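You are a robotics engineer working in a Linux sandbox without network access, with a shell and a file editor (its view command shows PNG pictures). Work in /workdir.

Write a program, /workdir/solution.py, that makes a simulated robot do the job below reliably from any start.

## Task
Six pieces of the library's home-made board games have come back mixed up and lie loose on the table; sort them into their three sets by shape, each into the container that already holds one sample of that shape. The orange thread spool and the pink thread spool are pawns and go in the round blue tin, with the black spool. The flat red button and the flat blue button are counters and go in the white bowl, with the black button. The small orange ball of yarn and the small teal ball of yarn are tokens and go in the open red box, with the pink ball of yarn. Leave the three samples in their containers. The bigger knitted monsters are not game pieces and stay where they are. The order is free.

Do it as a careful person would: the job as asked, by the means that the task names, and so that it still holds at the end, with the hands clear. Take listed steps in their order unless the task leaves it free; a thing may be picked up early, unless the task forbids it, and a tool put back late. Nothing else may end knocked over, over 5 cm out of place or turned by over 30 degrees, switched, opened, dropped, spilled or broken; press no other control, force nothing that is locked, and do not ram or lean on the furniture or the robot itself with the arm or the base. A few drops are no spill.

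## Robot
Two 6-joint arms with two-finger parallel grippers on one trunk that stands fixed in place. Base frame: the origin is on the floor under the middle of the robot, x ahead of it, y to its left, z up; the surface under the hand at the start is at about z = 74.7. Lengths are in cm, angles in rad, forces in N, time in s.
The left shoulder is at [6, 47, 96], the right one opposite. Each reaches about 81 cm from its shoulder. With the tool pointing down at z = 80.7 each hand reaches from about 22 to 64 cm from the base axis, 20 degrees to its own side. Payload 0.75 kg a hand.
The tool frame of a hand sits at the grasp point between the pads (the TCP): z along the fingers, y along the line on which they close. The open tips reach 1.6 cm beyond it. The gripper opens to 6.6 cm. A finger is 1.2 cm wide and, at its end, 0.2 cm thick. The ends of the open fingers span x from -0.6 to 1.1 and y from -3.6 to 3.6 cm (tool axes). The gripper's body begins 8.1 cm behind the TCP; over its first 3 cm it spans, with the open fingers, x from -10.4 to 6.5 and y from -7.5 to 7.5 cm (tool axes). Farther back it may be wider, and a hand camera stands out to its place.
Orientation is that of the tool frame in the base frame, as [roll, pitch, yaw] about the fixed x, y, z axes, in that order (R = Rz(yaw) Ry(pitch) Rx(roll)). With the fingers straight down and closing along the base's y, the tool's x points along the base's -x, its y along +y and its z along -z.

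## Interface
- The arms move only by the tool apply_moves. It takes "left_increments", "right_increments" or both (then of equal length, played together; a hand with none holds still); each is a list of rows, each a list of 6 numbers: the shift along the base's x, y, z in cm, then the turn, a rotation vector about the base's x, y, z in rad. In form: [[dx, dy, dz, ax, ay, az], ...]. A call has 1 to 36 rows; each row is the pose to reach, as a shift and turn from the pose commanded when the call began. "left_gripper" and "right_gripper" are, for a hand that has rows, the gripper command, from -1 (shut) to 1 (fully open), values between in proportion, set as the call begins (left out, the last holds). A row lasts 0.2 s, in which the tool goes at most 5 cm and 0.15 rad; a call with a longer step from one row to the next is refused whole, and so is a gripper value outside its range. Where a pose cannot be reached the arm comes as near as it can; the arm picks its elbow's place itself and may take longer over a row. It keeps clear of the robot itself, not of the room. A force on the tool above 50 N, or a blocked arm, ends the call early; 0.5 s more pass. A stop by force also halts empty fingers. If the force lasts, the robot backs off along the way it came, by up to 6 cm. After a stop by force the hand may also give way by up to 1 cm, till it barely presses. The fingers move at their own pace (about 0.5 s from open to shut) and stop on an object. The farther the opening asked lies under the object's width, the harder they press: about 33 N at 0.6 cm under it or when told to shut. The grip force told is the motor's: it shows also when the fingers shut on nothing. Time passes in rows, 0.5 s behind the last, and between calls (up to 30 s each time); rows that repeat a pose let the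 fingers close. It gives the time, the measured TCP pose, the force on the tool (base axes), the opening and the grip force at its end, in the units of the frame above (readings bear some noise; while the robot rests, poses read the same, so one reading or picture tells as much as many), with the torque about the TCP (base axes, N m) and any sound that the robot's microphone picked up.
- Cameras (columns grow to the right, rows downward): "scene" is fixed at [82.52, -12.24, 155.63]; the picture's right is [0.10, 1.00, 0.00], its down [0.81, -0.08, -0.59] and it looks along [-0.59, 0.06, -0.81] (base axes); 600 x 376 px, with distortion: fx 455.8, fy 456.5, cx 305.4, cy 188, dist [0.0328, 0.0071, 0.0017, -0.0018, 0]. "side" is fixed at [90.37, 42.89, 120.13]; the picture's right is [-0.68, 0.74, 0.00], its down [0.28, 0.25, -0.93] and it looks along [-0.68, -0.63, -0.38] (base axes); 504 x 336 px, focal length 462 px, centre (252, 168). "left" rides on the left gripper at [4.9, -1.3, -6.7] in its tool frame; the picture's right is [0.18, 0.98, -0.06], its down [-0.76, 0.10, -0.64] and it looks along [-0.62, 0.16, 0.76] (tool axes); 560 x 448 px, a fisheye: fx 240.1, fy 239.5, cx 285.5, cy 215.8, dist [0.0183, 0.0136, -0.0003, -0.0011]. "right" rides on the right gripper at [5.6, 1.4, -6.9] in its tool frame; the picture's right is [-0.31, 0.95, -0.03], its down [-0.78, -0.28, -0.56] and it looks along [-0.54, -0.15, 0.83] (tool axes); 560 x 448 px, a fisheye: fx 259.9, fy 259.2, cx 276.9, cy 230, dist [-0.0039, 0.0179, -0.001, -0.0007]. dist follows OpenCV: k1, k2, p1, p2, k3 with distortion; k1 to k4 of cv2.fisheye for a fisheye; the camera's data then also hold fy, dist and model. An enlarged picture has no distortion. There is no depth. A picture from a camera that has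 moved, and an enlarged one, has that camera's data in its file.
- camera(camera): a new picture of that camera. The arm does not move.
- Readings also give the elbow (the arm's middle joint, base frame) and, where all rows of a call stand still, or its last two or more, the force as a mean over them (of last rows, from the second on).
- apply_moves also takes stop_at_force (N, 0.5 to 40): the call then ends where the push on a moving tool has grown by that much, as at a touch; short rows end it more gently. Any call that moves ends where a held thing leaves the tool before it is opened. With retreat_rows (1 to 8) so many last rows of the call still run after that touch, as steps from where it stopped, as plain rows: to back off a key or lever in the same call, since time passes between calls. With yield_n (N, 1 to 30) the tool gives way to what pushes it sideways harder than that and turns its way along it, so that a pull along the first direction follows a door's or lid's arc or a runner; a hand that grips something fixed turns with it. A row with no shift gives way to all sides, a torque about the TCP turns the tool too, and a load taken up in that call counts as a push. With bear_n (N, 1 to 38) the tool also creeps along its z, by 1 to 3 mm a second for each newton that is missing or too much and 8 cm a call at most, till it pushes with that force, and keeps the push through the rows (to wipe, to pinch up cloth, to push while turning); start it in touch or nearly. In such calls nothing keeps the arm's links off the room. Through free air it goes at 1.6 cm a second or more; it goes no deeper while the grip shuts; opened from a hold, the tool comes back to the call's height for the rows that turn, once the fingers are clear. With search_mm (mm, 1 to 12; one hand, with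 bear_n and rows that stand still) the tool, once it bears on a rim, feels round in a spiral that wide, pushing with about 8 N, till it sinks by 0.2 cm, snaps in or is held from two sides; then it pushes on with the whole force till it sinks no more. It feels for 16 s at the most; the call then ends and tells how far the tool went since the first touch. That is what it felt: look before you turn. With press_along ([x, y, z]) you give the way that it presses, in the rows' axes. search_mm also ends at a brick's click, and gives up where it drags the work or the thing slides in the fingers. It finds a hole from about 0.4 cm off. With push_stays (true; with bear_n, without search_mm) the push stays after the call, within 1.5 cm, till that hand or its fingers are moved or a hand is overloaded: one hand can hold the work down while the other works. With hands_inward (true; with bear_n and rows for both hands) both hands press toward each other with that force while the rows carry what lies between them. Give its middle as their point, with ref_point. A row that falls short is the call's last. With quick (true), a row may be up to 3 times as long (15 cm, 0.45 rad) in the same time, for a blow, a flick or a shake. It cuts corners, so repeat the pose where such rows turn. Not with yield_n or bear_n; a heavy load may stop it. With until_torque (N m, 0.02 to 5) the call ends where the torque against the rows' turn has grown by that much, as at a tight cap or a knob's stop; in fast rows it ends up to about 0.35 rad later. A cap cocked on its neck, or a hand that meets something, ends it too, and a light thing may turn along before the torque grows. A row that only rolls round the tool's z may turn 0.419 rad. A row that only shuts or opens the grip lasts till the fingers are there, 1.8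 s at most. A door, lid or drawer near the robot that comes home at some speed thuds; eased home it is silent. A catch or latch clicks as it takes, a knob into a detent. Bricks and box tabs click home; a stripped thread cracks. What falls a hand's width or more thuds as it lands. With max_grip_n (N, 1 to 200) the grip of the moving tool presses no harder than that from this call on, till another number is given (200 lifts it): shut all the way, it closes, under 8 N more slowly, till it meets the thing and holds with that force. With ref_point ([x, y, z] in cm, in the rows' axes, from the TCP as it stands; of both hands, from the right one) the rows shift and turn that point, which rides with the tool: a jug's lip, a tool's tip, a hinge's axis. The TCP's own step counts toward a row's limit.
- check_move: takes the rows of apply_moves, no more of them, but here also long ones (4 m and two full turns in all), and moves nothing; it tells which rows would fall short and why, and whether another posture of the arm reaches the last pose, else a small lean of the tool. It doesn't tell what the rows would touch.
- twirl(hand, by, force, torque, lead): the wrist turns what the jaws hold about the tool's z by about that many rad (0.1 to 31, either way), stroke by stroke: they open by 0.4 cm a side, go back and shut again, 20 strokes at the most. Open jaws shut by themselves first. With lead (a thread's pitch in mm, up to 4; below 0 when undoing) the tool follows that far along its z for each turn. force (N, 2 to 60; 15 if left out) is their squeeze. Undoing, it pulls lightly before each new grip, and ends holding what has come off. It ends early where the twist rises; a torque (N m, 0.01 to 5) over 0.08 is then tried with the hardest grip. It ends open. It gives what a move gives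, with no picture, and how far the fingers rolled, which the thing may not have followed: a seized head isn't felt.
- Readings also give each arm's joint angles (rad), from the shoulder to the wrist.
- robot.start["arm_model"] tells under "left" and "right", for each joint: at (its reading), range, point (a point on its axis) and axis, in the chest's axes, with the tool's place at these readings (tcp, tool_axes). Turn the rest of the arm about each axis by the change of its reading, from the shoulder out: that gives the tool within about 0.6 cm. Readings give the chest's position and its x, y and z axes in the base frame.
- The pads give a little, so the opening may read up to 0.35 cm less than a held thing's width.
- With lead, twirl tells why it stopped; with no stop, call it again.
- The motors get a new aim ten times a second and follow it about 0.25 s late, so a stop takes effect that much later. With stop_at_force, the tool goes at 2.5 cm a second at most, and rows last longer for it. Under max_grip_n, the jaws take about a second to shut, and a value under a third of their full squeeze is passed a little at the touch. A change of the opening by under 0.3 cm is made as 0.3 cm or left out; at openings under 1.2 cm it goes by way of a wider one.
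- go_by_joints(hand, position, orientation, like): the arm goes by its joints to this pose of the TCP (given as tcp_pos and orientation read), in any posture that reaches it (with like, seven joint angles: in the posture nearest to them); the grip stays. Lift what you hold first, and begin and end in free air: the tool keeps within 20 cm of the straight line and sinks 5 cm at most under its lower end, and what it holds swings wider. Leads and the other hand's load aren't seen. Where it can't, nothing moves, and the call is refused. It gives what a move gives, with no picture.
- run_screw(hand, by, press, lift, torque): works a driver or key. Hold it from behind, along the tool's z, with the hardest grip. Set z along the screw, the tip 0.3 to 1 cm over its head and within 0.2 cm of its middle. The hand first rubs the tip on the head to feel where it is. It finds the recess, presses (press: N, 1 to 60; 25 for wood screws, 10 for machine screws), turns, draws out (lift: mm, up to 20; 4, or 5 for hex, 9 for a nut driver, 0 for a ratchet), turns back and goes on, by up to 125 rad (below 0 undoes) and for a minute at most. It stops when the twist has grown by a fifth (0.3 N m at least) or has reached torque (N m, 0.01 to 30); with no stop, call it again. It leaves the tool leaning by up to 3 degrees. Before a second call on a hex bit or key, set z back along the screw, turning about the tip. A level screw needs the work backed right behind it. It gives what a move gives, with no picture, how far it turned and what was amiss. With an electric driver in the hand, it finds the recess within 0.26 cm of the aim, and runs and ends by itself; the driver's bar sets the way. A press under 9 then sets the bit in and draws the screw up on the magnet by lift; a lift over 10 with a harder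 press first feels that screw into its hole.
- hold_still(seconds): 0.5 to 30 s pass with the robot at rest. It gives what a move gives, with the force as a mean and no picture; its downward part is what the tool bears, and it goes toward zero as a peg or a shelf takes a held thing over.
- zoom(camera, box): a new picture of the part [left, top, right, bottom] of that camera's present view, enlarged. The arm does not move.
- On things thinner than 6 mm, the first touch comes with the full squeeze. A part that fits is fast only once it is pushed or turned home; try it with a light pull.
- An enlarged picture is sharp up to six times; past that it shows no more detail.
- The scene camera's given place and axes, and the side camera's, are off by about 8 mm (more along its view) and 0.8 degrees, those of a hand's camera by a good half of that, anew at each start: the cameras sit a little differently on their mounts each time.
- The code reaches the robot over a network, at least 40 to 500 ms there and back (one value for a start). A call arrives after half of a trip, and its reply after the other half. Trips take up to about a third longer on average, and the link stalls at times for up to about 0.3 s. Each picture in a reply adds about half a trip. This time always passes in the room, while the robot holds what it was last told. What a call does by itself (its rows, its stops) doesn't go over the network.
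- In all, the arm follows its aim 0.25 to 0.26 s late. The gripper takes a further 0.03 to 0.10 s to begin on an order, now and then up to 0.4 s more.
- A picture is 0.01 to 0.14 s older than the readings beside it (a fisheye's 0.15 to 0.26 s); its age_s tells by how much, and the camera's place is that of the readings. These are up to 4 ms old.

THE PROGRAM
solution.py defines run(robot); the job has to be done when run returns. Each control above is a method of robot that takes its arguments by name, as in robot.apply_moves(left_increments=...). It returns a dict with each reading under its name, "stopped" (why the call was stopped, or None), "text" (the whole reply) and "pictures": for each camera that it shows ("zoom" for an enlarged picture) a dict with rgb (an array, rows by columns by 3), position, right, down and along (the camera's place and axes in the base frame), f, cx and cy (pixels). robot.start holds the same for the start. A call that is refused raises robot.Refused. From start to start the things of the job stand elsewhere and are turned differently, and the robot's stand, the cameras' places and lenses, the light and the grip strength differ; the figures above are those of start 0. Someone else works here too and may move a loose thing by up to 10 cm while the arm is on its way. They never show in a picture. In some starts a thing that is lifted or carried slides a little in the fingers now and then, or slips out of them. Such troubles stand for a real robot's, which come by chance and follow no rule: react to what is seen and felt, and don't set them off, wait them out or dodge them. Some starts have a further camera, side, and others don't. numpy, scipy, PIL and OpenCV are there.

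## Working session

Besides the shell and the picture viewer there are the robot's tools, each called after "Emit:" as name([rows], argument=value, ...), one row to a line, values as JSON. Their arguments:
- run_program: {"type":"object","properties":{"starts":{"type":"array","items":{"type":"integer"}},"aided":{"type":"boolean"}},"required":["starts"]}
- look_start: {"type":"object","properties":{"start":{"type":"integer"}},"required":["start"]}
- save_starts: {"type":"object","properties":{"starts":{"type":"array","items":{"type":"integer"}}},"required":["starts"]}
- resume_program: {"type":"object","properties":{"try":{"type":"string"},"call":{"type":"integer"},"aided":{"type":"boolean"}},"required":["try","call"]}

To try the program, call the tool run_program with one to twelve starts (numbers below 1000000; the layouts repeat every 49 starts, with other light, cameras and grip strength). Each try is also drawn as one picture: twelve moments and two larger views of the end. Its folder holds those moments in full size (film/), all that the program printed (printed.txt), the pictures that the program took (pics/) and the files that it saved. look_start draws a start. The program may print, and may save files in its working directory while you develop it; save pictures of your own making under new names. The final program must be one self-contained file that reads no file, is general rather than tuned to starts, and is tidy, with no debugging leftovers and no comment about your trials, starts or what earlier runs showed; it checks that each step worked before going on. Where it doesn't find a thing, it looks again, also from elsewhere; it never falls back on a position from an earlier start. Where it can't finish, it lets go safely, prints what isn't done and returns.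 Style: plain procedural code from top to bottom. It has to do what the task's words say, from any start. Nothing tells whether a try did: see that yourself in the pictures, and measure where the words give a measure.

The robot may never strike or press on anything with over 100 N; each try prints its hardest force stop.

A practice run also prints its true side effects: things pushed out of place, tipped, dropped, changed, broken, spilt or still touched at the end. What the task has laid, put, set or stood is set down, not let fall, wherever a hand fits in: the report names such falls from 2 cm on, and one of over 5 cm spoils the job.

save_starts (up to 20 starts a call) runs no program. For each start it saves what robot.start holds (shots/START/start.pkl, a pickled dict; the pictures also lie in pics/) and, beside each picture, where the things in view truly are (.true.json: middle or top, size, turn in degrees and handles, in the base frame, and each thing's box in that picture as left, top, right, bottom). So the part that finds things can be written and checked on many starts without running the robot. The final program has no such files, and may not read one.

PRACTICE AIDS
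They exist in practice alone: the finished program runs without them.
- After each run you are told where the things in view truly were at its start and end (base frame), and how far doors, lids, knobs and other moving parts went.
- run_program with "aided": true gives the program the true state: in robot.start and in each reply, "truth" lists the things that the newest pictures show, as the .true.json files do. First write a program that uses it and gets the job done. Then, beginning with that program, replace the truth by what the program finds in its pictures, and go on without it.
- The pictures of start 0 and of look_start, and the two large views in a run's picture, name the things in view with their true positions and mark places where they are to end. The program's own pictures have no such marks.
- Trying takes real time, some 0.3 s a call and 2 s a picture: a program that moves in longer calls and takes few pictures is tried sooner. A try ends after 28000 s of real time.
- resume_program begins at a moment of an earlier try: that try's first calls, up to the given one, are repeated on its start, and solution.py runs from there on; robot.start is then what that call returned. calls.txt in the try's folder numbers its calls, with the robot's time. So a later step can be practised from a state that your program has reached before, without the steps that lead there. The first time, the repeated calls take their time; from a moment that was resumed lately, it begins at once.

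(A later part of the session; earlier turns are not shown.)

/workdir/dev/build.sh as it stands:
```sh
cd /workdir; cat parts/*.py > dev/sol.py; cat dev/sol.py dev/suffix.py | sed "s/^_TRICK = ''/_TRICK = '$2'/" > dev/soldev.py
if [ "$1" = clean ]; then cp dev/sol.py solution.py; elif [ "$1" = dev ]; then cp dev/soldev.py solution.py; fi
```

```bash
cd /workdir && cat parts/f_plan.py parts/g_act.py
```

```text
# ---------------------------------------------------------------- planning

def best_pose(arm, gaps, positions, rots, yaws, enough, failed=()):
    """Index and worth of the candidate pose with the best clearance, reach and ease, away from failed yaws."""
    reach = np.minimum(reach_margin(arm, positions, rots), reach_margin(arm, positions + 4 * UP, rots))
    swing = np.abs(yaws - bearing(arm, positions.T))
    worth = np.minimum(gaps, enough) + 0.05 * gaps - 0.1 * swing - 0.15 * np.clip(2 - reach, 0, 2)
    worth -= sum(0.25 * np.exp(5 * (np.cos(yaws - yaw) - 1)) for yaw in failed)
    worth[(reach < 0) | (swing > MAX_SWING)] = -np.inf
    index = np.argmax(worth)
    return index, worth[index]


def plan_grasp(world, arm, piece, lean):
    """Best grasp of a piece with the given lean; "span" is the piece's width between the jaws."""
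    shape = shape_of(piece["name"])
    ways = [(2 * RADIUS[shape], bearing(arm, piece["pos"]) + np.linspace(-MAX_SWING, MAX_SWING, 37))]
    if lying(piece):
        lengthwise = piece["axis"] + np.pi * np.arange(-2, 2)
        ways = [(2 * RADIUS[shape], lengthwise), (HEIGHT[shape], lengthwise + np.pi / 2)]
    raised = piece["pos"][2] - world["table"] - 1.0 if standing(piece) else 0.0
    things, within = obstacles(world, piece["name"]), container_at(world, piece["pos"])
    failed, plans = world["failed yaws"][piece["name"]], []
    for span, yaws in ways:
        rots = np.array([orientation(yaw, lean) for yaw in yaws])
        positions = piece["pos"] + UP * raised + rots[:, :, 2] * GRIP_DEPTH[shape]
        for width in np.minimum(span + np.array([2.4, 1.6, 1.0]), OPEN):
            points = np.vstack([hand_points(arm, width)] + [finger_points(span, side) for side in (-1, 1)])
            gaps = clearance(things, positions[:, None] + points @ rots.transpose(0, 2, 1), within)
            index, worth = best_pose(arm, gaps, positions, rots, yaws, 0.4 + (width - span) / 2, failed)
            plans.append({"pos": positions[index], "rot": rots[index], "yaw": yaws[index], "lean": lean, "span": span,
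                          "width": width, "gap": gaps[index], "worth": worth - LEAN_COST[shape] * lean})
    return max(plans, key=lambda plan: plan["worth"])


def plan_release(world, arm, piece, grasp, goal):
    """Best pose in which to let a grasped piece go; goal is a container's kind or a point on the table."""
    shape = shape_of(piece["name"])
    kind = goal if isinstance(goal, str) else None
    centre = world["containers"][kind]["pos"] if kind else goal
    middle = (piece["pos"] - grasp["pos"]) @ grasp["rot"]
    load = middle + piece_points(piece) @ grasp["rot"]
    width = grasp["span"] + (0.7 if kind == "box" else 1.0 if kind else 2.0)
    floor = world["table"] + FLOOR.get(kind, 0.0)
    things = [thing for thing in obstacles(world, piece["name"]) if outside(thing, centre) < 2 * thing["height"] + 8]
    spots = np.zeros((1, 3))
    if kind == "bowl":
        floor += HEIGHT["button"] * sum(container_at(world, other["pos"]) == kind for other in world["pieces"].values())
        things = [thing for thing in things if thing["kind"] != "button"]
    elif kind:
        spots = np.array([[side * out, across, 0] for side in (1, -1) for out in np.arange(3.0, 5.1, 0.25)
                          for across in (0, -1, 1)])
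    turns = (world["containers"][kind]["yaw"] if kind else 0) + np.arange(-24, 19) * np.pi / 12
    turns = turns[np.abs(turns - bearing(arm, centre)) < MAX_SWING]
    plans = []
    for lean in LEANS:
        if abs(lean - grasp["lean"]) > (LEAN_CHANGE[shape] if kind or shape == "ball" else 0):
            continue
        yaws = np.repeat(turns, len(spots))
        rots = np.repeat([orientation(yaw, lean) for yaw in turns], len(spots), 0)
        positions = centre + np.vstack([spots @ turn(UP * yaw).T for yaw in turns]) - rots @ middle
        lowest = (rots[0] @ middle)[2] - HEIGHT[shape] / 2 if shape == "ball" else (load @ rots[0].T)[:, 2].min()
        hand, body = hand_points(arm, width) @ rots.transpose(0, 2, 1), load @ rots.transpose(0, 2, 1)
        for drop in (0.3, 0.7, 1.1, 1.5) if kind == "box" or lying(piece) else (0.3,):
            positions[:, 2] = floor + drop - lowest
            gaps = np.minimum(clearance(things, positions[:, None] + hand, kind),
                              clearance(things, positions[:, None] + body, kind) + (0.9 if shape == "ball" else 0.2))
            index, worth = best_pose(arm, gaps, positions, rots, yaws, 1.3)
            plans.append({"pos": positions[index].copy(), "rot": rots[index], "yaw": yaws[index], "lean": lean,
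                          "width": width, "gap": gaps[index], "middle": middle, "load": load, "drop": drop,
                          "worth": worth - 0.15 * lean - 0.1 * drop ** 2})
    return max(plans, key=lambda plan: plan["worth"])


def plan_transfer(world, arm, piece, goal):
    """Best grasp and release for one arm to bring a piece to goal, or None if it is out of reach."""
    shape = shape_of(piece["name"])
    grasps = [plan_grasp(world, arm, piece, lean) for lean in LEANS if lean <= GRASP_LEAN[shape]]
    grasps = sorted((grasp for grasp in grasps if grasp["worth"] > -np.inf and grasp["gap"] > -0.7),
                    key=lambda grasp: -grasp["worth"])
    plans = []
    for grasp in grasps[:1] if shape == "ball" else grasps:
        release = plan_release(world, arm, piece, grasp, goal)
        worth = min(grasp["worth"], release["worth"]) + 0.2 * (grasp["worth"] + release["worth"])
        if worth > -np.inf:
            plans.append({"arm": arm, "name": piece["name"], "goal": goal, "grasp": grasp, "release": release,
                          "worth": worth, "gap": min(grasp["gap"], release["gap"])})
    return max(plans, key=lambda plan: plan["worth"], default=None)


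def free_spot(world, name, arms):
    """A free place on the table, among the work, that the given arms reach well."""
    spots = grid(np.append(world["centre"][:2], world["table"]), 35, 1.0).reshape(-1, 3)
    area = cv2.convexHull(np.float32([place[:2] for place in world["on table"]]))
    depth = np.array([cv2.pointPolygonTest(area, (x, y), True) for x, y, _ in spots])
    room = np.min([outside(thing, spots) - 0.35 * (top_of(thing) - world["table"])
                   for thing in obstacles(world, name)], 0)
    far = np.max([flat_distance(spots, arm["shoulder"]) for arm in arms], 0)
    worth = np.minimum(room, 4.5) - 0.4 * np.maximum(far - 56, 0) + 0.3 * np.minimum(depth, 4) - 100 * (depth < -0.5)
    return spots[np.argmax(worth)]


def plan_piece(world, name):
    """The next transfer of a piece: straight home, or else to where the other arm can take it."""
    piece, home = world["pieces"][name], HOME[shape_of(name)]
    plans = [plan_transfer(world, arm, piece, home) for arm in world["arms"]]
    direct = max(filter(None, plans), key=lambda plan: plan["worth"], default=None)
    if direct and (direct["release"]["gap"] > 0.4 or name in world["relayed"]):
        return direct
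    spot = free_spot(world, name, world["arms"])
    plans = [plan_transfer(world, arm, piece, spot) for arm in world["arms"]]
    return max(filter(None, plans), key=lambda plan: plan["worth"], default=direct)


# ---------------------------------------------------------------- picking and placing

def close_on(world, arm, shape, span):
    """Grip a piece, easing the fingertips off the table if they drag on it. True if the jaws' width fits."""
    for _ in range(4):
        grip(world, arm, shape)
        if jaw_width(world, arm) < 1.2 * span:
            return jaw_width(world, arm) > (0.28 if shape == "ball" else 0.6) * span
        shift_hand(world, arm, 0.25 * UP, rest=0)
    return False


def pick(world, plan):
    """Take a piece under visual control; returns the plan as carried out, or None if it isn't held."""
    arm, name = plan["arm"], plan["name"]
    shape = shape_of(name)
    make_room(world, arm)
    grasp, expected = plan["grasp"], world["pieces"][name]
    offset = grasp["pos"] - expected["pos"]
    hover = grasp["pos"] + 6.5 * UP
    hover[2] = max(hover[2], safe_height(world, arm, hover, grasp["rot"]))
    travel(world, arm, hover, grasp["yaw"], grasp["lean"], grasp["width"])
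    for above in (3.0, 1.2, None) if shape == "button" else (3.0, None):
        if not note_pieces(world, take_view(world, arm["hand"]), expected["pos"], name):
            if not search_piece(world, name, expected["pos"]):
                del world["pieces"][name]
            return None
        piece = world["pieces"][name]
        if flat_distance(piece["pos"], expected["pos"]) > 1.5 or lying(piece) != lying(expected):
            return None
        target = piece["pos"] + offset
        if above and not settle(world, arm, target + above * UP, grasp["rot"], 0.4):
            return None
    if not settle(world, arm, target + (0.6 * UP if shape == "button" else 0), grasp["rot"]):
        return None
    if shape == "button":
        touch_down(world, arm, 1.8)
    if not close_on(world, arm, shape, grasp["span"]):
        set_jaws(world, arm, grasp["width"])
        return None
    world["held"], arm["load"] = name, plan["release"]["load"]
    return {**plan, "piece": world["pieces"].pop(name), "grasp": {**grasp, "pos": target}}


def bring_over(world, plan):
    """Carry the held piece over its goal and check the goal's place; returns the release, or None."""
    arm, goal = plan["arm"], plan["goal"]
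    release = plan_release(world, arm, plan["piece"], plan["grasp"], goal)
    for attempt in range(5):
        if release["worth"] == -np.inf:
            return None
        height = safe_height(world, arm, release["pos"], release["rot"]) + attempt
        hover = np.append(release["pos"][:2], height + RIM_VIEW.get(container_at(world, release["pos"]), 0.0))
        if not travel(world, arm, hover, release["yaw"], release["lean"]):
            return None
        view = take_view(world, arm["hand"])
        if not isinstance(goal, str):
            note_pieces(world, view, goal)
            if plan_release(world, arm, plan["piece"], plan["grasp"], goal)["gap"] > release["gap"] - 0.5:
                return release
            goal = free_spot(world, plan["name"], world["arms"])
        else:
            old = world["containers"][goal]
            seen = locate_container(world, goal, [view], old["pos"], 12)
            if not seen:
                locate_container(world, goal, [take_view(world, camera) for camera in world["fixed"]], old["pos"], 14)
            new = world["containers"][goal]
            twist = abs((new["yaw"] - old["yaw"] + np.pi / 4) % (np.pi / 2) - np.pi / 4)
            if (seen or attempt > 1) and flat_distance(new["pos"], old["pos"]) < 1.2 and twist < 0.07:
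                return {**release, "pos": release["pos"] + new["pos"] - old["pos"]}
        release = plan_release(world, arm, plan["piece"], plan["grasp"], goal)
    return None


def set_down(world, plan, release):
    """Lower the held piece, let it go and withdraw. True if it was still held when the jaws opened."""
    arm, pos, rot = plan["arm"], release["pos"], release["rot"]
    kind = container_at(world, pos)
    to_touch = kind in ("tin", None) and release["drop"] < 0.5 and shape_of(plan["name"]) != "ball"
    clear = safe_height(world, arm, pos, rot) - pos[2]
    for above, tolerance in ((clear - 1.0, 0.35), (0.5 * clear, 0.3), (0.6 if to_touch else 0.0, 0.25)):
        if not settle(world, arm, *leaned_into_reach(arm, pos + above * UP, rot), tolerance):
            break
    if not holding(world, arm) or pose(world, arm)[0][2] > pos[2] + 1.8:
        return False
    if to_touch:
        touch_down(world, arm, 1.7)
    set_jaws(world, arm, max(release["width"], jaw_width(world, arm) + 0.7))
    arm["load"] = None
    for above in (3.0, clear + 1.5):
        move(world, arm, [leaned_into_reach(arm, pos + above * UP, rot)], step=1.5, rest=2)
    return True


def deliver(world, plan):
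    """Set the held piece down at its goal, or else on the table; returns its place, or None if that isn't known."""
    arm, name = plan["arm"], plan["name"]
    for goal in (plan["goal"], plan["goal"], free_spot(world, name, [arm]), plan["piece"]["pos"]):
        release = bring_over(world, {**plan, "goal": goal})
        if release and set_down(world, plan, release):
            return release["pos"] + release["rot"] @ release["middle"] - UP * release["drop"]
        if not grip(world, arm, shape_of(name)):
            print(f"The {name} slipped from the fingers.")
            return None
    print(f"The {name} can't be brought to a chosen place; it is set down where the hand is.")
    touch_down(world, arm, pose(world, arm)[0][2] - world["table"])
    set_jaws(world, arm, plan["grasp"]["width"])
    return None


def transfer(world, plan):
    """Pick a piece, bring it to its goal and see where it has ended up."""
    arm, name = plan["arm"], plan["name"]
    picked = pick(world, plan)
    if picked is None:
        world["failed yaws"][name].append(plan["grasp"]["yaw"])
        return
    place = deliver(world, picked)
    world["held"] = arm["load"] = None
    if place is None:
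        search_piece(world, name, pose(world, arm)[0])
        return
    world["pieces"][name] = {**picked["piece"], "pos": place}
    if container_at(world, place) is None:
        world["relayed"].add(name)
    set_jaws(world, arm, OPEN)
    if not note_pieces(world, take_view(world, arm["hand"]), place, name) and not search_piece(world, name, place):
        print(f"The {name} was set down, but no picture confirms where it lies.")


def unsorted(world):
    return [name for name in PIECES if name not in world["pieces"]
            or container_at(world, world["pieces"][name]["pos"]) != HOME[shape_of(name)]]


def sort_pieces(world):
    """Transfer pieces, the freest first, till all are home or their attempts are used up."""
    attempts = dict.fromkeys(PIECES, 0)
    while True:
        plans = []
        for name in sorted(unsorted(world), key=lambda name: attempts[name] // 3):
            located = name in world["pieces"] and HOME[shape_of(name)] in world["containers"]
            if located and attempts[name] < MAX_ATTEMPTS:
                plans += filter(None, [plan_piece(world, name)])
                if plans and plans[-1]["grasp"]["gap"] > 1.0 and isinstance(plans[-1]["goal"], str):
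                    plans = plans[-1:]
                    break
        if not plans:
            return
        plan = max(plans, key=lambda plan: min(plan["grasp"]["gap"], 1.0))
        attempts[plan["name"]] += 1
        transfer(world, plan)


def run(robot):
    start = robot.start
    world = {"robot": robot, "reading": start, "table": TABLE_GUESS,
             "arms": [make_arm(start, hand) for hand in ("right", "left")],
             "fixed": {camera: np.zeros(6) for camera in ("scene", "side") if camera in start["pictures"]},
             "containers": {}, "pieces": {}, "held": None, "relayed": set(),
             "failed yaws": {name: [] for name in PIECES}}
    survey(world)
    for kind in CONTAINERS:
        if kind not in world["containers"]:
            search_container(world, kind)
    for name in PIECES:
        if name not in world["pieces"]:
            search_piece(world, name, world["centre"])
    sort_pieces(world)
    for arm in world["arms"]:
        park(world, arm)
    left = unsorted(world)
    print("Not sorted: " + ", ".join(left) + "." if left else "All six pieces are sorted.")
```

```bash
cd /workdir && sh dev/build.sh dev && cat dev/suffix.py && cat dev/odd.sh && ls runs 2>/dev/null | tail; ls; df -h . | tail -1
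```

```text
# ======== development harness
import pickle as _pk, traceback as _tb, time as _tm
np.set_printoptions(precision=2, suppress=True, linewidth=200)
_N = [0]
_TRICK = ''
_W = []; _SLIPPED = set()
def _slip(robot, k):
    if not _W or not _W[0]['held'] or _W[0]['held'] in _SLIPPED or _W[0]['held'].split()[1] not in _TRICK: return None
    w = _W[0]; key = [x for x in k if x.endswith('increments')][0]; hand = key.split('_')[0]; rows = np.array(k[key])
    rng = np.random.default_rng(int(w['reading'][hand + '_tcp_pos'][0] * 1000))
    if len(rows) < 5 or not rows.any(): return None
    _SLIPPED.add(w['held']); i = int(rng.integers(0, max(1, int(len(rows) * 0.55))))
    robot.apply_moves(**{key: rows[:i + 1].tolist()})
    on = np.append(rows[i + 1, :3] - rows[i, :3], [0, 0, 0])
    if 'spool' in w['held']:
        t = np.append([0, 0, 0], read_pose(w['reading'], hand)[1][:, 1] * 0.14)
        robot.apply_moves(**{key: [(t * j).tolist() for j in (1, 2, 3, 4)]})
    robot.apply_moves(**{key: [(on * j).tolist() for j in (0.3, 0.6, 1)], hand + '_gripper': 0.2})
    r = robot.apply_moves(**{key: [(-t * j).tolist() for j in (1, 2, 3, 4, 4, 4)] if 'spool' in w['held'] else [[0] * 6] * 6, hand + '_gripper': -1})
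    print('  FORCED SLIP', w['held'], 'row', i, 'of', len(rows), r[hand + '_tcp_pos'])
    return {**r, 'stopped': 'slip'}
class _Rec:
    def __init__(s, robot): s.r = robot; s.start = robot.start; s.Refused = robot.Refused; s.log = [('start', {}, robot.start)]
    def __getattr__(s, n):
        def f(**k):
            r = _slip(s.r, k) if n == 'apply_moves' and _TRICK else None
            r = r or getattr(s.r, n)(**k); s.log.append((n, k, {**r, 'pictures': {c: {**p, 'rgb': None} for c, p in r.get('pictures', {}).items()}})); _N[0] = len(s.log) - 1
            extra = [l for l in r['text'].split('\n') if n == 'apply_moves' and not l.startswith(('t:', 'left_', 'right_', 'chest', 'left joints', 'right joints', 'stops so far'))]
            if extra: print('  #%d !!' % _N[0], ' / '.join(extra)[:260])
            return r
        return f
def _wrap(name, before=None, after=None):
    g = globals(); f = g[name]
    def w(*a, **k):
        if before: print('#%d' % _N[0], name, before(*a, **k))
        r = f(*a, **k)
        if after: print('  #%d' % _N[0], name, after(r, *a, **k))
        return r
    g[name] = w
def _pl(p): return '%s yaw %.2f lean %.2f w %.1f gap %.2f' % (p['pos'], p['yaw'], p['lean'], p['width'], p['gap']) + (' drop %.1f' % p['drop'] if 'drop' in p else '')
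def _pc(w, n): p = w['pieces'][n]; return '%s%s%s %.2f' % (n, p['pos'], '' if p['axis'] is None else ' LYING %.2f' % p['axis'], p.get('score', 0))
_wrap('survey', before=lambda w: _W.append(w), after=lambda r, w: 'table %.2f\n' % w['table'] + '\n'.join('   %s q %s t %s mount %s' % (a['hand'], np.degrees(a['error'][:6]), a['error'][6:], a['mount']['pos'] - a['given mount']['pos']) for a in w['arms']) + '\n   ' + '; '.join(_pc(w, n) for n in w['pieces'] if n in PIECES))
_wrap('locate_container', after=lambda r, w, k, *a: '%s %s' % (k, r) + (' {pos} size {size:.2f} yaw {yaw:.2f} score {score:.2f}'.format(**w['containers'][k]) if r else ''))
_wrap('transfer', before=lambda w, p: 't=%.0f %s %s -> %s\n   grasp %s\n   release %s' % (w['reading']['t'], p['arm']['hand'], _pc(w, p['name']), p['goal'], _pl(p['grasp']), _pl(p['release'])))
_wrap('note_pieces', after=lambda r, w, v, c, n=None: _pc(w, n) if r else r)
_wrap('has_moved', after=lambda r, w, v, s, n: '%s %s %s %.2f %s' % (r, s['name'], s['pos'], s['score'], s['axis']))
_wrap('pick', after=lambda r, w, p: '%s width %.2f at %s' % (r is not None, jaw_width(w, p['arm']), pose(w, p['arm'])[0]))
_wrap('touch_down', after=lambda r, w, a, d: '%s h %.2f F %s' % (r, pose(w, a)[0][2] - w['table'], w['reading'][a['hand'] + '_force']))
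_wrap('set_down', after=lambda r, w, p, rel: '%s %s' % (r, _pl(rel)))
_wrap('search_piece', before=lambda w, n, l: '%s %s' % (n, l), after=lambda r, *a: r)
_wrap('search_container', before=lambda w, k: k, after=lambda r, *a: r)
_settle = settle
def settle(w, a, pos, rot, *t):
    n = _N[0]; r = _settle(w, a, pos, rot, *t); p, R = pose(w, a)
    if not r or _N[0] - n > 2: print('  #%d settle' % _N[0], r, _N[0] - n, 'miss', p - pos, np.degrees(Rotation.from_matrix(R @ rot.T).as_rotvec()))
    return r
_SNAP = []
_take = take_view
def take_view(w, camera, picture=None):
    v = _take(w, camera, picture); a = v['arm']
    _SNAP.append({'call': _N[0], 'camera': camera, 'pos': v['pos'], 'axes': v['axes'], 'width': v.get('width'), 'mount': a and a['mount'], 'load': a and a['load'], 'table': w['table'], 'held': w['held'],
                  'containers': {k: dict(c) for k, c in w['containers'].items()}, 'pieces': {k: dict(c) for k, c in w['pieces'].items()}, 'hand': a and pose(w, a)})
    return v
_sort = sort_pieces
def sort_pieces(w):
    if 'topple' in _TRICK:
        for name in PIECES[:2]:
            p = dict(w['pieces'][name]); a = nearest_arm(w, p['pos'])
            g = plan_grasp(w, a, p, 0.48)
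            if pick(w, {'arm': a, 'name': name, 'grasp': g, 'release': {'load': None}}):
                shift_hand(w, a, 2.5 * UP)
                settle(w, a, g['pos'] + 0.5 * UP, orientation(g['yaw'], -0.36))
                set_jaws(w, a, 5.0); shift_hand(w, a, 7 * UP); print('TOPPLED', name)
            w['held'] = None; w['pieces'][name] = p
    if 'resurvey' in _TRICK:
        for a in w['arms']: park(w, a)
        w['pieces'].clear(); w['containers'].clear(); survey(w)
    _sort(w)
if 'ends' in _TRICK:
    _bp = best_pose; _pg = plan_grasp
    def plan_grasp(w, a, p, lean):
        global best_pose
        def best_pose(arm, gaps, pos, rots, yaws, enough, failed=()):
            i, v = _bp(arm, gaps, pos, rots, yaws, enough)
            return i, v - 1.5 * (lying(p) and abs(np.sin(yaws[0] - p['axis'])) < 0.5)
        r = _pg(w, a, p, lean); best_pose = _bp
        return r
_run = run
def run(robot):
    rec = _Rec(robot); t0 = _tm.process_time()
    try: _run(rec)
    except Exception: print(_tb.format_exc())
    print('cpu %.0f' % (_tm.process_time() - t0)); print(' ' * 2500)
    _pk.dump(_SNAP, open('snap.pkl', 'wb'))
    if getattr(robot, 'replay', None) is not True: _pk.dump([(n, k, {**r, 'pictures': {c: {**p, 'rgb': None} for c, p in r.get('pictures', {}).items()}}) for n, k, r in rec.log], open('log.pkl', 'wb'))
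for r in /workdir/runs/$1*; do echo "== $(basename $r) $(grep -c 'transfer t' $r/printed.txt) transfers"; grep -E "!!|pick False|search_|settle False|set_down False|touch_down False|has_moved True|sorted|slipped|confirm|Trace|Error|locate_container [a-z]* False" $r/printed.txt | sed 's/hand out of reach, approached as far as the arm can/OOR/' | cut -c1-130; done
012_start114
012_start115
012_start117
012_start99
013_start115
013_start20
013_start21
013_start22
013_start23
013_start24
dev
parts
pics
runs
shots
solution.py
start0
/dev/vda        252G  2.6G   79G   4% /
```

Emit:
run_program(starts=[25,26,27,28,29,30,31,32])

```text
start 25: the program ran to its end; ended at 354 s after 199 calls; force stops 0; side effects: none; picture: runs/014_start25/film.png
truly, at the start (base frame, cm): thread spool middle [32.0, 23.9, 77.9], turned -56.0 degrees; biscuit tin middle [46.2, 19.1, 78.8], turned -84.0 degrees; thread spool middle [36.1, 9.1, 77.9], turned 4.0 degrees; button middle [32.1, -9.4, 75.8], turned 143.0 degrees; bead bowl middle [50.1, 1.4, 77.9], turned -84.0 degrees; button middle [32.2, -4.9, 75.8], turned 111.0 degrees; yarn oddment middle [37.5, -2.6, 77.1]; gift box middle [49.9, -15.7, 80.6], turned -84.0 degrees; yarn oddment middle [31.2, 6.6, 77.1]; thread spool middle [46.2, 19.1, 78.2], turned -84.0 degrees; yarn oddment middle [49.9, -15.7, 77.3]; button middle [50.1, 1.4, 76.6], turned -84.0 degrees; row counter button middle [58.7, 25.5, 78.1], slid to -0.0 (shut 0.0, open 0.4); row counter middle [59.7, 25.7, 76.7], turned -74.0 degrees; knitting mill crank middle [62.0, 46.0, 92.4], turned to 0.0 degrees (shut 0.0, open 360.0); counter reset button middle [53.4, 54.5, 92.0], slid to -0.0 (shut 0.0, open 0.4)
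truly, at the end (base frame, cm): thread spool middle [48.4, 15.8, 78.2], turned -140.0 degrees; biscuit tin middle [46.2, 19.1, 78.8], turned -84.0 degrees; thread spool middle [48.9, 22.0, 78.2], turned 50.0 degrees; button middle [50.4, 1.7, 77.0], turned 125.0 degrees; bead bowl middle [50.1, 1.4, 77.9], turned -84.0 degrees; button middle [50.1, 1.5, 77.3], turned 129.0 degrees; yarn oddment middle [53.2, -15.4, 77.3]; gift box middle [49.9, -15.7, 80.6], turned -84.0 degrees; yarn oddment middle [49.0, -12.3, 77.3]; knitted eye middle [56.7, -54.8, 77.0], turned -28.0 degrees; knitted eye middle [58.5, -51.5, 77.1], turned 122.0 degrees; knitted eye middle [60.0, -56.6, 77.0], turned 22.0 degrees; knitted eye middle [61.8, -53.2, 77.0], turned 172.0 degrees; eye tray middle [60.9, -54.9, 76.4], turned -28.0 degrees; thread spool middle [46.2, 19.1, 78.2], turned -84.0 degrees; eyeless monster topper middle [58.2, -28.5, 77.2], turned -68.0 degrees
truly, parts that move: row counter button slides from 0 (shut) to 4 (open) mm: -0 at the start, -0 to -0 on the way, -0 at the end; knitting mill crank turns from 0 (shut) to 360 (open) degrees: 0 at the start, 0 to 0 on the way, 0 at the end; counter reset button slides from 0 (shut) to 4 (open) mm: -0 at the start, -0 to -0 on the way, -0 at the end; needle ring turns from 0 (shut) to 360 (open) degrees: 0 at the start, 0 to 0 on the way, 0 at the end

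start 26: the program ran to its end; ended at 338 s after 213 calls; force stops 0; side effects: none; picture: runs/014_start26/film.png
truly, at the start (base frame, cm): thread spool middle [35.8, 20.4, 76.8], turned -67.0 degrees; biscuit tin middle [51.1, 16.3, 77.8], turned -87.0 degrees; thread spool middle [35.2, -5.1, 76.8], turned -158.0 degrees; button middle [36.1, -16.5, 74.8], turned -77.0 degrees; bead bowl middle [54.1, -1.6, 76.8], turned -87.0 degrees; button middle [34.5, 0.3, 74.8], turned -94.0 degrees; yarn oddment middle [41.8, -1.0, 76.1]; gift box middle [53.0, -18.7, 79.4], turned -87.0 degrees; yarn oddment middle [39.5, 5.9, 76.1]; thread spool middle [51.1, 16.3, 77.1], turned -87.0 degrees; yarn oddment middle [53.0, -18.7, 76.3]; button middle [54.1, -1.6, 75.6], turned -87.0 degrees; three-eyed monster topper middle [65.0, -15.7, 76.7], turned -100.0 degrees; row counter button middle [63.9, 25.7, 77.1], slid to -0.0 (shut 0.0, open 0.4); row counter middle [64.8, 26.1, 75.7], turned -68.0 degrees
truly, at the end (base frame, cm): thread spool middle [55.1, 14.4, 77.1], turned -128.0 degrees; biscuit tin middle [51.1, 16.3, 77.8], turned -87.0 degrees; thread spool middle [48.2, 13.3, 77.1], turned 126.0 degrees; button middle [54.3, -1.4, 75.9], turned -79.0 degrees; bead bowl middle [54.1, -1.6, 76.8], turned -87.0 degrees; button middle [54.0, -1.7, 76.3], turned -109.0 degrees; yarn oddment middle [56.7, -18.4, 76.3]; gift box middle [53.0, -18.7, 79.4], turned -87.0 degrees; yarn oddment middle [52.6, -15.0, 76.3]; counter reset button middle [60.1, 51.2, 91.0], slid to -0.0 (shut 0.0, open 0.4); knitting mill crank middle [68.3, 42.3, 91.4], turned to 0.0 degrees (shut 0.0, open 360.0); needle ring middle [67.7, 53.7, 89.8], turned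 to 0.0 degrees (shut 0.0, open 360.0); knitted eye middle [63.3, -58.7, 76.0], turned -60.0 degrees; knitted eye middle [64.5, -55.2, 76.1], turned -110.0 degrees; knitted eye middle [62.0, -62.2, 76.0], turned -10.0 degrees; thread spool middle [51.1, 16.3, 77.1], turned -87.0 degrees
truly, parts that move: row counter button slides from 0 (shut) to 4 (open) mm: -0 at the start, -0 to -0 on the way, -0 at the end; counter reset button slides from 0 (shut) to 4 (open) mm: -0 at the start, -0 to -0 on the way, -0 at the end; knitting mill crank turns from 0 (shut) to 360 (open) degrees: 0 at the start, 0 to 0 on the way, 0 at the end; needle ring turns from 0 (shut) to 360 (open) degrees: 0 at the start, 0 to 0 on the way, 0 at the end

start 27: the program ran to its end; ended at 335 s after 205 calls; force stops 0; side effects: none; picture: runs/014_start27/film.png
truly, at the start (base frame, cm): thread spool middle [34.2, 15.5, 77.9], turned 49.0 degrees; biscuit tin middle [49.9, 18.1, 79.3], turned -91.0 degrees; thread spool middle [37.6, -10.0, 77.9], turned -122.0 degrees; button middle [34.9, -24.8, 75.9], turned 90.0 degrees; bead bowl middle [51.7, 0.1, 77.9], turned -91.0 degrees; button middle [40.2, 0.3, 75.9], turned -117.0 degrees; yarn oddment middle [32.6, -0.8, 77.2]; gift box middle [49.6, -16.9, 80.3], turned -91.0 degrees; yarn oddment middle [36.2, 8.7, 77.2]; thread spool middle [49.9, 18.1, 78.2], turned -91.0 degrees; button middle [51.7, 0.1, 76.7], turned -91.0 degrees; yarn oddment middle [49.6, -16.9, 77.4]; eyeless monster topper middle [60.1, -32.7, 77.3], turned -62.0 degrees
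truly, at the end (base frame, cm): thread spool middle [53.6, 16.1, 78.2], turned 68.0 degrees; biscuit tin middle [49.9, 18.1, 79.3], turned -91.0 degrees; thread spool middle [47.5, 14.1, 78.2], turned 178.0 degrees; button middle [51.6, 0.3, 77.0], turned 96.0 degrees; bead bowl middle [51.7, 0.1, 77.9], turned -91.0 degrees; button middle [51.1, -0.1, 77.4], turned -85.0 degrees; yarn oddment middle [53.2, -17.1, 77.4]; gift box middle [49.6, -16.9, 80.3], turned -91.0 degrees; yarn oddment middle [49.1, -13.3, 77.4]; counter reset button middle [61.1, 52.4, 92.0], slid to -0.0 (shut 0.0, open 0.4); knitting mill crank middle [68.7, 43.1, 92.5], turned to 0.0 degrees (shut 0.0, open 360.0); knitted eye middle [59.6, -53.6, 77.1], turned -91.0 degrees; needle ring middle [68.8, 54.4, 90.9], turned to 0.0 degrees (shut 0.0, open 360.0); knitted eye middle [59.6, -57.5, 77.2], turned -41.0 degrees; knitted square middle [61.4, -43.4, 76.0], its own corners [[57.5, -38.1, 76.1], [58.1, -48.1, 76.0], [65.0, -48.7, 76.0], [64.4, -38.7, 76.0]], 100% lying open; eyeless monster topper middle [60.1, -32.7, 77.3], turned -62.0 degrees
truly, parts that move: counter reset button slides from 0 (shut) to 4 (open) mm: -0 at the start, -0 to -0 on the way, -0 at the end; knitting mill crank turns from 0 (shut) to 360 (open) degrees: 0 at the start, 0 to 0 on the way, 0 at the end; needle ring turns from 0 (shut) to 360 (open) degrees: 0 at the start, 0 to 0 on the way, 0 at the end; row counter button slides from 0 (shut) to 4 (open) mm: -0 at the start, -0 to -0 on the way, -0 at the end

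start 28: the program ran to its end; ended at 443 s after 244 calls; force stops 0; side effects: none; picture: runs/014_start28/film.png
truly, at the start (base frame, cm): thread spool middle [41.5, 18.6, 76.7], turned -61.0 degrees; biscuit tin middle [54.6, 19.6, 78.1], turned -90.0 degrees; thread spool middle [38.9, -7.8, 76.7], turned -97.0 degrees; button middle [43.5, -16.5, 74.7], turned 35.0 degrees; bead bowl middle [56.6, 1.6, 76.7], turned -90.0 degrees; button middle [41.2, 10.5, 74.7], turned 176.0 degrees; yarn oddment middle [41.8, -2.7, 76.0]; gift box middle [54.7, -15.4, 79.3], turned -90.0 degrees; yarn oddment middle [46.6, 3.4, 76.0]; yarn oddment middle [54.7, -15.4, 76.2]; thread spool middle [54.6, 19.6, 77.1], turned -90.0 degrees; button middle [56.6, 1.6, 75.5], turned -90.0 degrees
truly, at the end (base frame, cm): thread spool middle [52.6, 22.9, 77.1], turned -120.0 degrees; biscuit tin middle [54.6, 19.6, 78.1], turned -90.0 degrees; thread spool middle [58.4, 17.6, 77.1], turned -53.0 degrees; button middle [56.7, 1.7, 76.2], turned 83.0 degrees; bead bowl middle [56.6, 1.6, 76.7], turned -90.0 degrees; button middle [56.7, 1.3, 75.8], turned 179.0 degrees; yarn oddment middle [58.0, -15.4, 76.2]; gift box middle [54.7, -15.4, 79.3], turned -90.0 degrees; yarn oddment middle [54.1, -12.1, 76.2]; knitted eye middle [65.1, -51.8, 76.0], turned -90.0 degrees; knitted eye middle [65.1, -55.9, 76.0], turned -40.0 degrees; needle ring middle [73.0, 56.2, 89.7], turned to 0.0 degrees (shut 0.0, open 360.0); thread spool middle [54.6, 19.6, 77.1], turned -90.0 degrees; knitted eye middle [65.1, -59.9, 75.9], turned 10.0 degrees; knitted square middle [66.8, -41.8, 74.9], its own corners [[62.9, -36.5, 75.0], [63.6, -46.5, 74.8], [70.5, -47.0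, 74.8], [69.8, -37.0, 74.9]], 100% lying open; eye tray middle [67.3, -55.9, 75.3], turned -90.0 degrees
truly, parts that move: knitting mill crank turns from 0 (shut) to 360 (open) degrees: 0 at the start, 0 to 0 on the way, 0 at the end; needle ring turns from 0 (shut) to 360 (open) degrees: 0 at the start, 0 to 0 on the way, 0 at the end; row counter button slides from 0 (shut) to 4 (open) mm: -0 at the start, -0 to -0 on the way, -0 at the end; counter reset button slides from 0 (shut) to 4 (open) mm: -0 at the start, -0 to -0 on the way, -0 at the end

start 29: the program ran to its end; ended at 326 s after 208 calls; force stops 0; side effects: none; picture: runs/014_start29/film.png
truly, at the start (base frame, cm): thread spool middle [32.1, 14.5, 77.7], turned 79.0 degrees; biscuit tin middle [47.2, 10.0, 78.8], turned -96.0 degrees; thread spool middle [33.0, -7.6, 77.7], turned 165.0 degrees; button middle [38.1, -10.4, 75.9], turned 180.0 degrees; bead bowl middle [47.2, -8.2, 77.9], turned -96.0 degrees; button middle [32.0, 3.4, 75.9], turned -159.0 degrees; yarn oddment middle [28.4, -15.9, 77.1]; gift box middle [43.3, -24.8, 80.3], turned -96.0 degrees; yarn oddment middle [32.9, -0.9, 77.1]; yarn oddment middle [43.3, -24.8, 77.3]; thread spool middle [47.2, 10.0, 78.0], turned -96.0 degrees; button middle [47.2, -8.2, 76.6], turned -96.0 degrees; eyeless monster topper middle [49.1, -38.7, 77.2], turned -105.0 degrees; three-eyed monster topper middle [54.4, -32.1, 77.8], turned -93.0 degrees
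truly, at the end (base frame, cm): thread spool middle [50.1, 7.2, 78.0], turned 127.0 degrees; biscuit tin middle [47.2, 10.0, 78.8], turned -96.0 degrees; thread spool middle [48.8, 13.6, 78.0], turned -71.0 degrees; button middle [47.3, -8.1, 77.0], turned -117.0 degrees; bead bowl middle [47.2, -8.2, 77.9], turned -96.0 degrees; button middle [47.4, -8.0, 77.4], turned -178.0 degrees; yarn oddment middle [47.3, -25.4, 77.3]; gift box middle [43.3, -24.8, 80.3], turned -96.0 degrees; yarn oddment middle [43.5, -20.9, 77.3]; counter reset button middle [61.7, 43.0, 92.0], slid to -0.0 (shut 0.0, open 0.4); eyeless monster topper middle [49.1, -38.7, 77.2], turned -105.0 degrees; knitted square middle [52.5, -52.4, 76.0], its own corners [[49.1, -46.7, 76.1], [48.7, -56.8, 75.9], [55.6, -58.0, 75.9], [56.0, -48.0, 76.0]], 100% lying open; knitted eye middle [48.7, -62.0, 77.0], turned -124.0 degrees; knitted eye middle [46.6, -65.2, 77.1], turned -74.0 degrees; yarn oddment middle [43.3, -24.8, 77.3]; knitted eye middle [44.4, -68.4, 77.0], turned -24.0 degrees
truly, parts that move: counter reset button slides from 0 (shut) to 4 (open) mm: -0 at the start, -0 to -0 on the way, -0 at the end; needle ring turns from 0 (shut) to 360 (open) degrees: 0 at the start, 0 to 0 on the way, 0 at the end; knitting mill crank turns from 0 (shut) to 360 (open) degrees: 0 at the start, 0 to 0 on the way, 0 at the end; row counter button slides from 0 (shut) to 4 (open) mm: -0 at the start, -0 to -0 on the way, -0 at the end

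start 30: the program ran to its end; ended at 334 s after 204 calls; force stops 0; side effects: none; picture: runs/014_start30/film.png
truly, at the start (base frame, cm): thread spool middle [32.3, 19.5, 77.0], turned 45.0 degrees; biscuit tin middle [46.9, 22.5, 78.3], turned -89.0 degrees; thread spool middle [30.9, -9.1, 77.0], turned -98.0 degrees; button middle [32.3, 1.2, 75.0], turned 9.0 degrees; bead bowl middle [49.3, 4.5, 77.0], turned -89.0 degrees; button middle [31.8, 14.2, 75.0], turned -161.0 degrees; yarn oddment middle [38.8, 0.8, 76.3]; gift box middle [47.6, -12.5, 79.8], turned -89.0 degrees; yarn oddment middle [36.6, 9.9, 76.3]; thread spool middle [46.9, 22.5, 77.3], turned -89.0 degrees; knitting mill crank middle [64.9, 48.0, 91.7], turned to 0.0 degrees (shut 0.0, open 360.0); row counter button middle [62.0, 32.8, 77.3], slid to -0.0 (shut 0.0, open 0.4); row counter middle [63.0, 32.7, 76.0], turned -95.0 degrees; button middle [49.3, 4.5, 75.8], turned -89.0 degrees; yarn oddment middle [47.6, -12.5, 76.5]; yarn strand middle [66.6, 20.8, 75.0]
truly, at the end (base frame, cm): thread spool middle [50.5, 20.4, 77.3], turned 106.0 degrees; biscuit tin middle [46.9, 22.5, 78.3], turned -89.0 degrees; thread spool middle [45.7, 17.7, 77.3], turned -151.0 degrees; button middle [49.4, 4.1, 76.2], turned 30.0 degrees; bead bowl middle [49.3, 4.5, 77.0], turned -89.0 degrees; button middle [49.5, 4.2, 76.5], turned -153.0 degrees; yarn oddment middle [51.9, -12.5, 76.5]; gift box middle [47.6, -12.5, 79.8], turned -89.0 degrees; yarn oddment middle [47.0, -9.2, 76.6]; knitted eye middle [54.6, -48.7, 76.2], turned -91.0 degrees; knitted eye middle [54.6, -52.5, 76.3], turned -41.0 degrees; knitted eye middle [54.5, -56.2, 76.2], turned 9.0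 degrees; eye tray middle [56.5, -52.5, 75.6], turned -91.0 degrees; knitted eye middle [58.5, -48.8, 76.3], turned 59.0 degrees; knitted eye middle [58.4, -52.5, 76.2], turned 109.0 degrees; knitted eye middle [58.3, -56.3, 76.3], turned 159.0 degrees
truly, parts that move: knitting mill crank turns from 0 (shut) to 360 (open) degrees: 0 at the start, 0 to 0 on the way, 0 at the end; row counter button slides from 0 (shut) to 4 (open) mm: -0 at the start, -0 to -0 on the way, -0 at the end; needle ring turns from 0 (shut) to 360 (open) degrees: 0 at the start, 0 to 0 on the way, 0 at the end; counter reset button slides from 0 (shut) to 4 (open) mm: -0 at the start, -0 to -0 on the way, -0 at the end

start 31: the program ran to its end; ended at 342 s after 200 calls; force stops 0; side effects: none; picture: runs/014_start31/film.png
truly, at the start (base frame, cm): thread spool middle [37.5, 14.4, 77.2], turned -86.0 degrees; biscuit tin middle [49.1, 18.1, 78.6], turned -93.0 degrees; thread spool middle [41.2, 1.7, 77.2], turned -159.0 degrees; button middle [33.9, -17.3, 75.2], turned 159.0 degrees; bead bowl middle [50.1, 0.0, 77.3], turned -93.0 degrees; button middle [36.4, -3.2, 75.2], turned -61.0 degrees; yarn oddment middle [36.2, 9.7, 76.5]; gift box middle [47.2, -16.8, 79.5], turned -93.0 degrees; yarn oddment middle [37.5, -9.3, 76.5]; yarn oddment middle [47.2, -16.8, 76.7]; button middle [50.1, 0.0, 76.0], turned -93.0 degrees; three-eyed monster topper middle [60.8, -17.5, 77.1], turned -26.0 degrees; thread spool middle [49.1, 18.1, 77.5], turned -93.0 degrees; eyeless monster topper middle [58.3, -29.2, 76.6], turned -117.0 degrees
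truly, at the end (base frame, cm): thread spool middle [52.2, 16.0, 77.5], turned -158.0 degrees; biscuit tin middle [49.1, 18.1, 78.6], turned -93.0 degrees; thread spool middle [45.7, 20.1, 77.5], turned -173.0 degrees; button middle [50.5, 0.0, 76.4], turned -177.0 degrees; bead bowl middle [50.1, 0.0, 77.3], turned -93.0 degrees; button middle [50.1, -0.6, 76.7], turned -44.0 degrees; yarn oddment middle [50.5, -17.3, 76.7]; gift box middle [47.2, -16.8, 79.5], turned -93.0 degrees; yarn oddment middle [47.1, -13.0, 76.7]; knitted eye middle [53.7, -53.3, 76.4], turned -96.0 degrees; knitted eye middle [53.3, -57.2, 76.4], turned -46.0 degrees; knitted eye middle [52.9, -61.1, 76.4], turned 4.0 degrees; knitted eye middle [57.5, -53.7, 76.4], turned 54.0 degrees; eye tray middle [55.2, -57.4, 75.8], turned -96.0 degrees; knitted square middle [57.8, -43.9, 75.3], its own corners [[54.2, -38.4, 75.5], [54.3, -48.4, 75.3], [61.2, -49.3, 75.3], [61.1, -39.3, 75.3]], 100% lying open; knitted eye middle [57.1, -57.5, 76.4], turned 104.0 degrees
truly, parts that move: knitting mill crank turns from 0 (shut) to 360 (open) degrees: 0 at the start, 0 to 0 on the way, 0 at the end; needle ring turns from 0 (shut) to 360 (open) degrees: 0 at the start, 0 to 0 on the way, 0 at the end; row counter button slides from 0 (shut) to 4 (open) mm: -0 at the start, -0 to -0 on the way, -0 at the end

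start 32: the program ran to its end; ended at 465 s after 243 calls; force stops 0; side effects: none; picture: runs/014_start32/film.png
truly, at the start (base frame, cm): thread spool middle [33.5, 11.1, 77.8], turned 123.0 degrees; biscuit tin middle [50.9, 14.6, 78.9], turned -95.0 degrees; thread spool middle [32.9, -20.2, 77.8], turned -107.0 degrees; button middle [35.3, -16.6, 75.8], turned 73.0 degrees; bead bowl middle [51.3, -3.5, 77.9], turned -95.0 degrees; button middle [37.0, -0.6, 75.8], turned 68.0 degrees; yarn oddment middle [42.4, -8.7, 77.1]; gift box middle [47.9, -20.3, 80.2], turned -95.0 degrees; yarn oddment middle [33.7, 3.6, 77.1]; yarn oddment middle [47.9, -20.3, 77.3]; button middle [51.3, -3.5, 76.6], turned -95.0 degrees; three-eyed monster topper middle [60.4, -21.1, 77.7], turned -84.0 degrees; eyeless monster topper middle [55.8, -33.6, 77.2], turned -54.0 degrees; thread spool middle [50.9, 14.6, 78.1], turned -95.0 degrees; knitted square middle [57.7, -47.7, 76.0], its own corners [[54.2, -42.0, 76.1], [54.1, -52.1, 75.9], [60.9, -53.2, 75.9], [61.1, -43.2, 76.0]], 100% lying open
truly, at the end (base frame, cm): thread spool middle [54.1, 12.8, 78.1], turned -163.0 degrees; biscuit tin middle [50.9, 14.6, 78.9], turned -95.0 degrees; thread spool middle [48.2, 11.8, 78.1], turned -119.0 degrees; button middle [50.8, -3.9, 77.3], turned 149.0 degrees; bead bowl middle [51.3, -3.5, 77.9], turned -95.0 degrees; button middle [51.4, -3.5, 77.0], turned 58.0 degrees; gift box middle [47.9, -20.3, 80.2], turned -95.0 degrees; yarn oddment middle [48.1, -16.0, 77.3]; knitted eye middle [55.3, -57.2, 77.1], turned -95.0 degrees; knitted square middle [57.7, -47.7, 76.0], its own corners [[54.2, -42.0, 76.1], [54.1, -52.1, 75.9], [60.9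, -53.2, 75.9], [61.1, -43.2, 76.0]], 100% lying open; knitted eye middle [55.0, -61.5, 77.1], turned -45.0 degrees; eyeless monster topper middle [55.8, -33.6, 77.2], turned -54.0 degrees; knitted eye middle [59.2, -57.6, 77.0], turned 55.0 degrees; knitted eye middle [54.6, -65.8, 77.1], turned 5.0 degrees; eye tray middle [56.9, -61.7, 76.3], turned -95.0 degrees; knitted eye middle [58.8, -61.9, 77.0], turned 105.0 degrees
truly, parts that move: knitting mill crank turns from 0 (shut) to 360 (open) degrees: 0 at the start, 0 to 0 on the way, 0 at the end; needle ring turns from 0 (shut) to 360 (open) degrees: 0 at the start, 0 to 0 on the way, 0 at the end; row counter button slides from 0 (shut) to 4 (open) mm: -0 at the start, -0 to -0 on the way, -0 at the end; counter reset button slides from 0 (shut) to 4 (open) mm: -0 at the start, -0 to -0 on the way, -0 at the end
```

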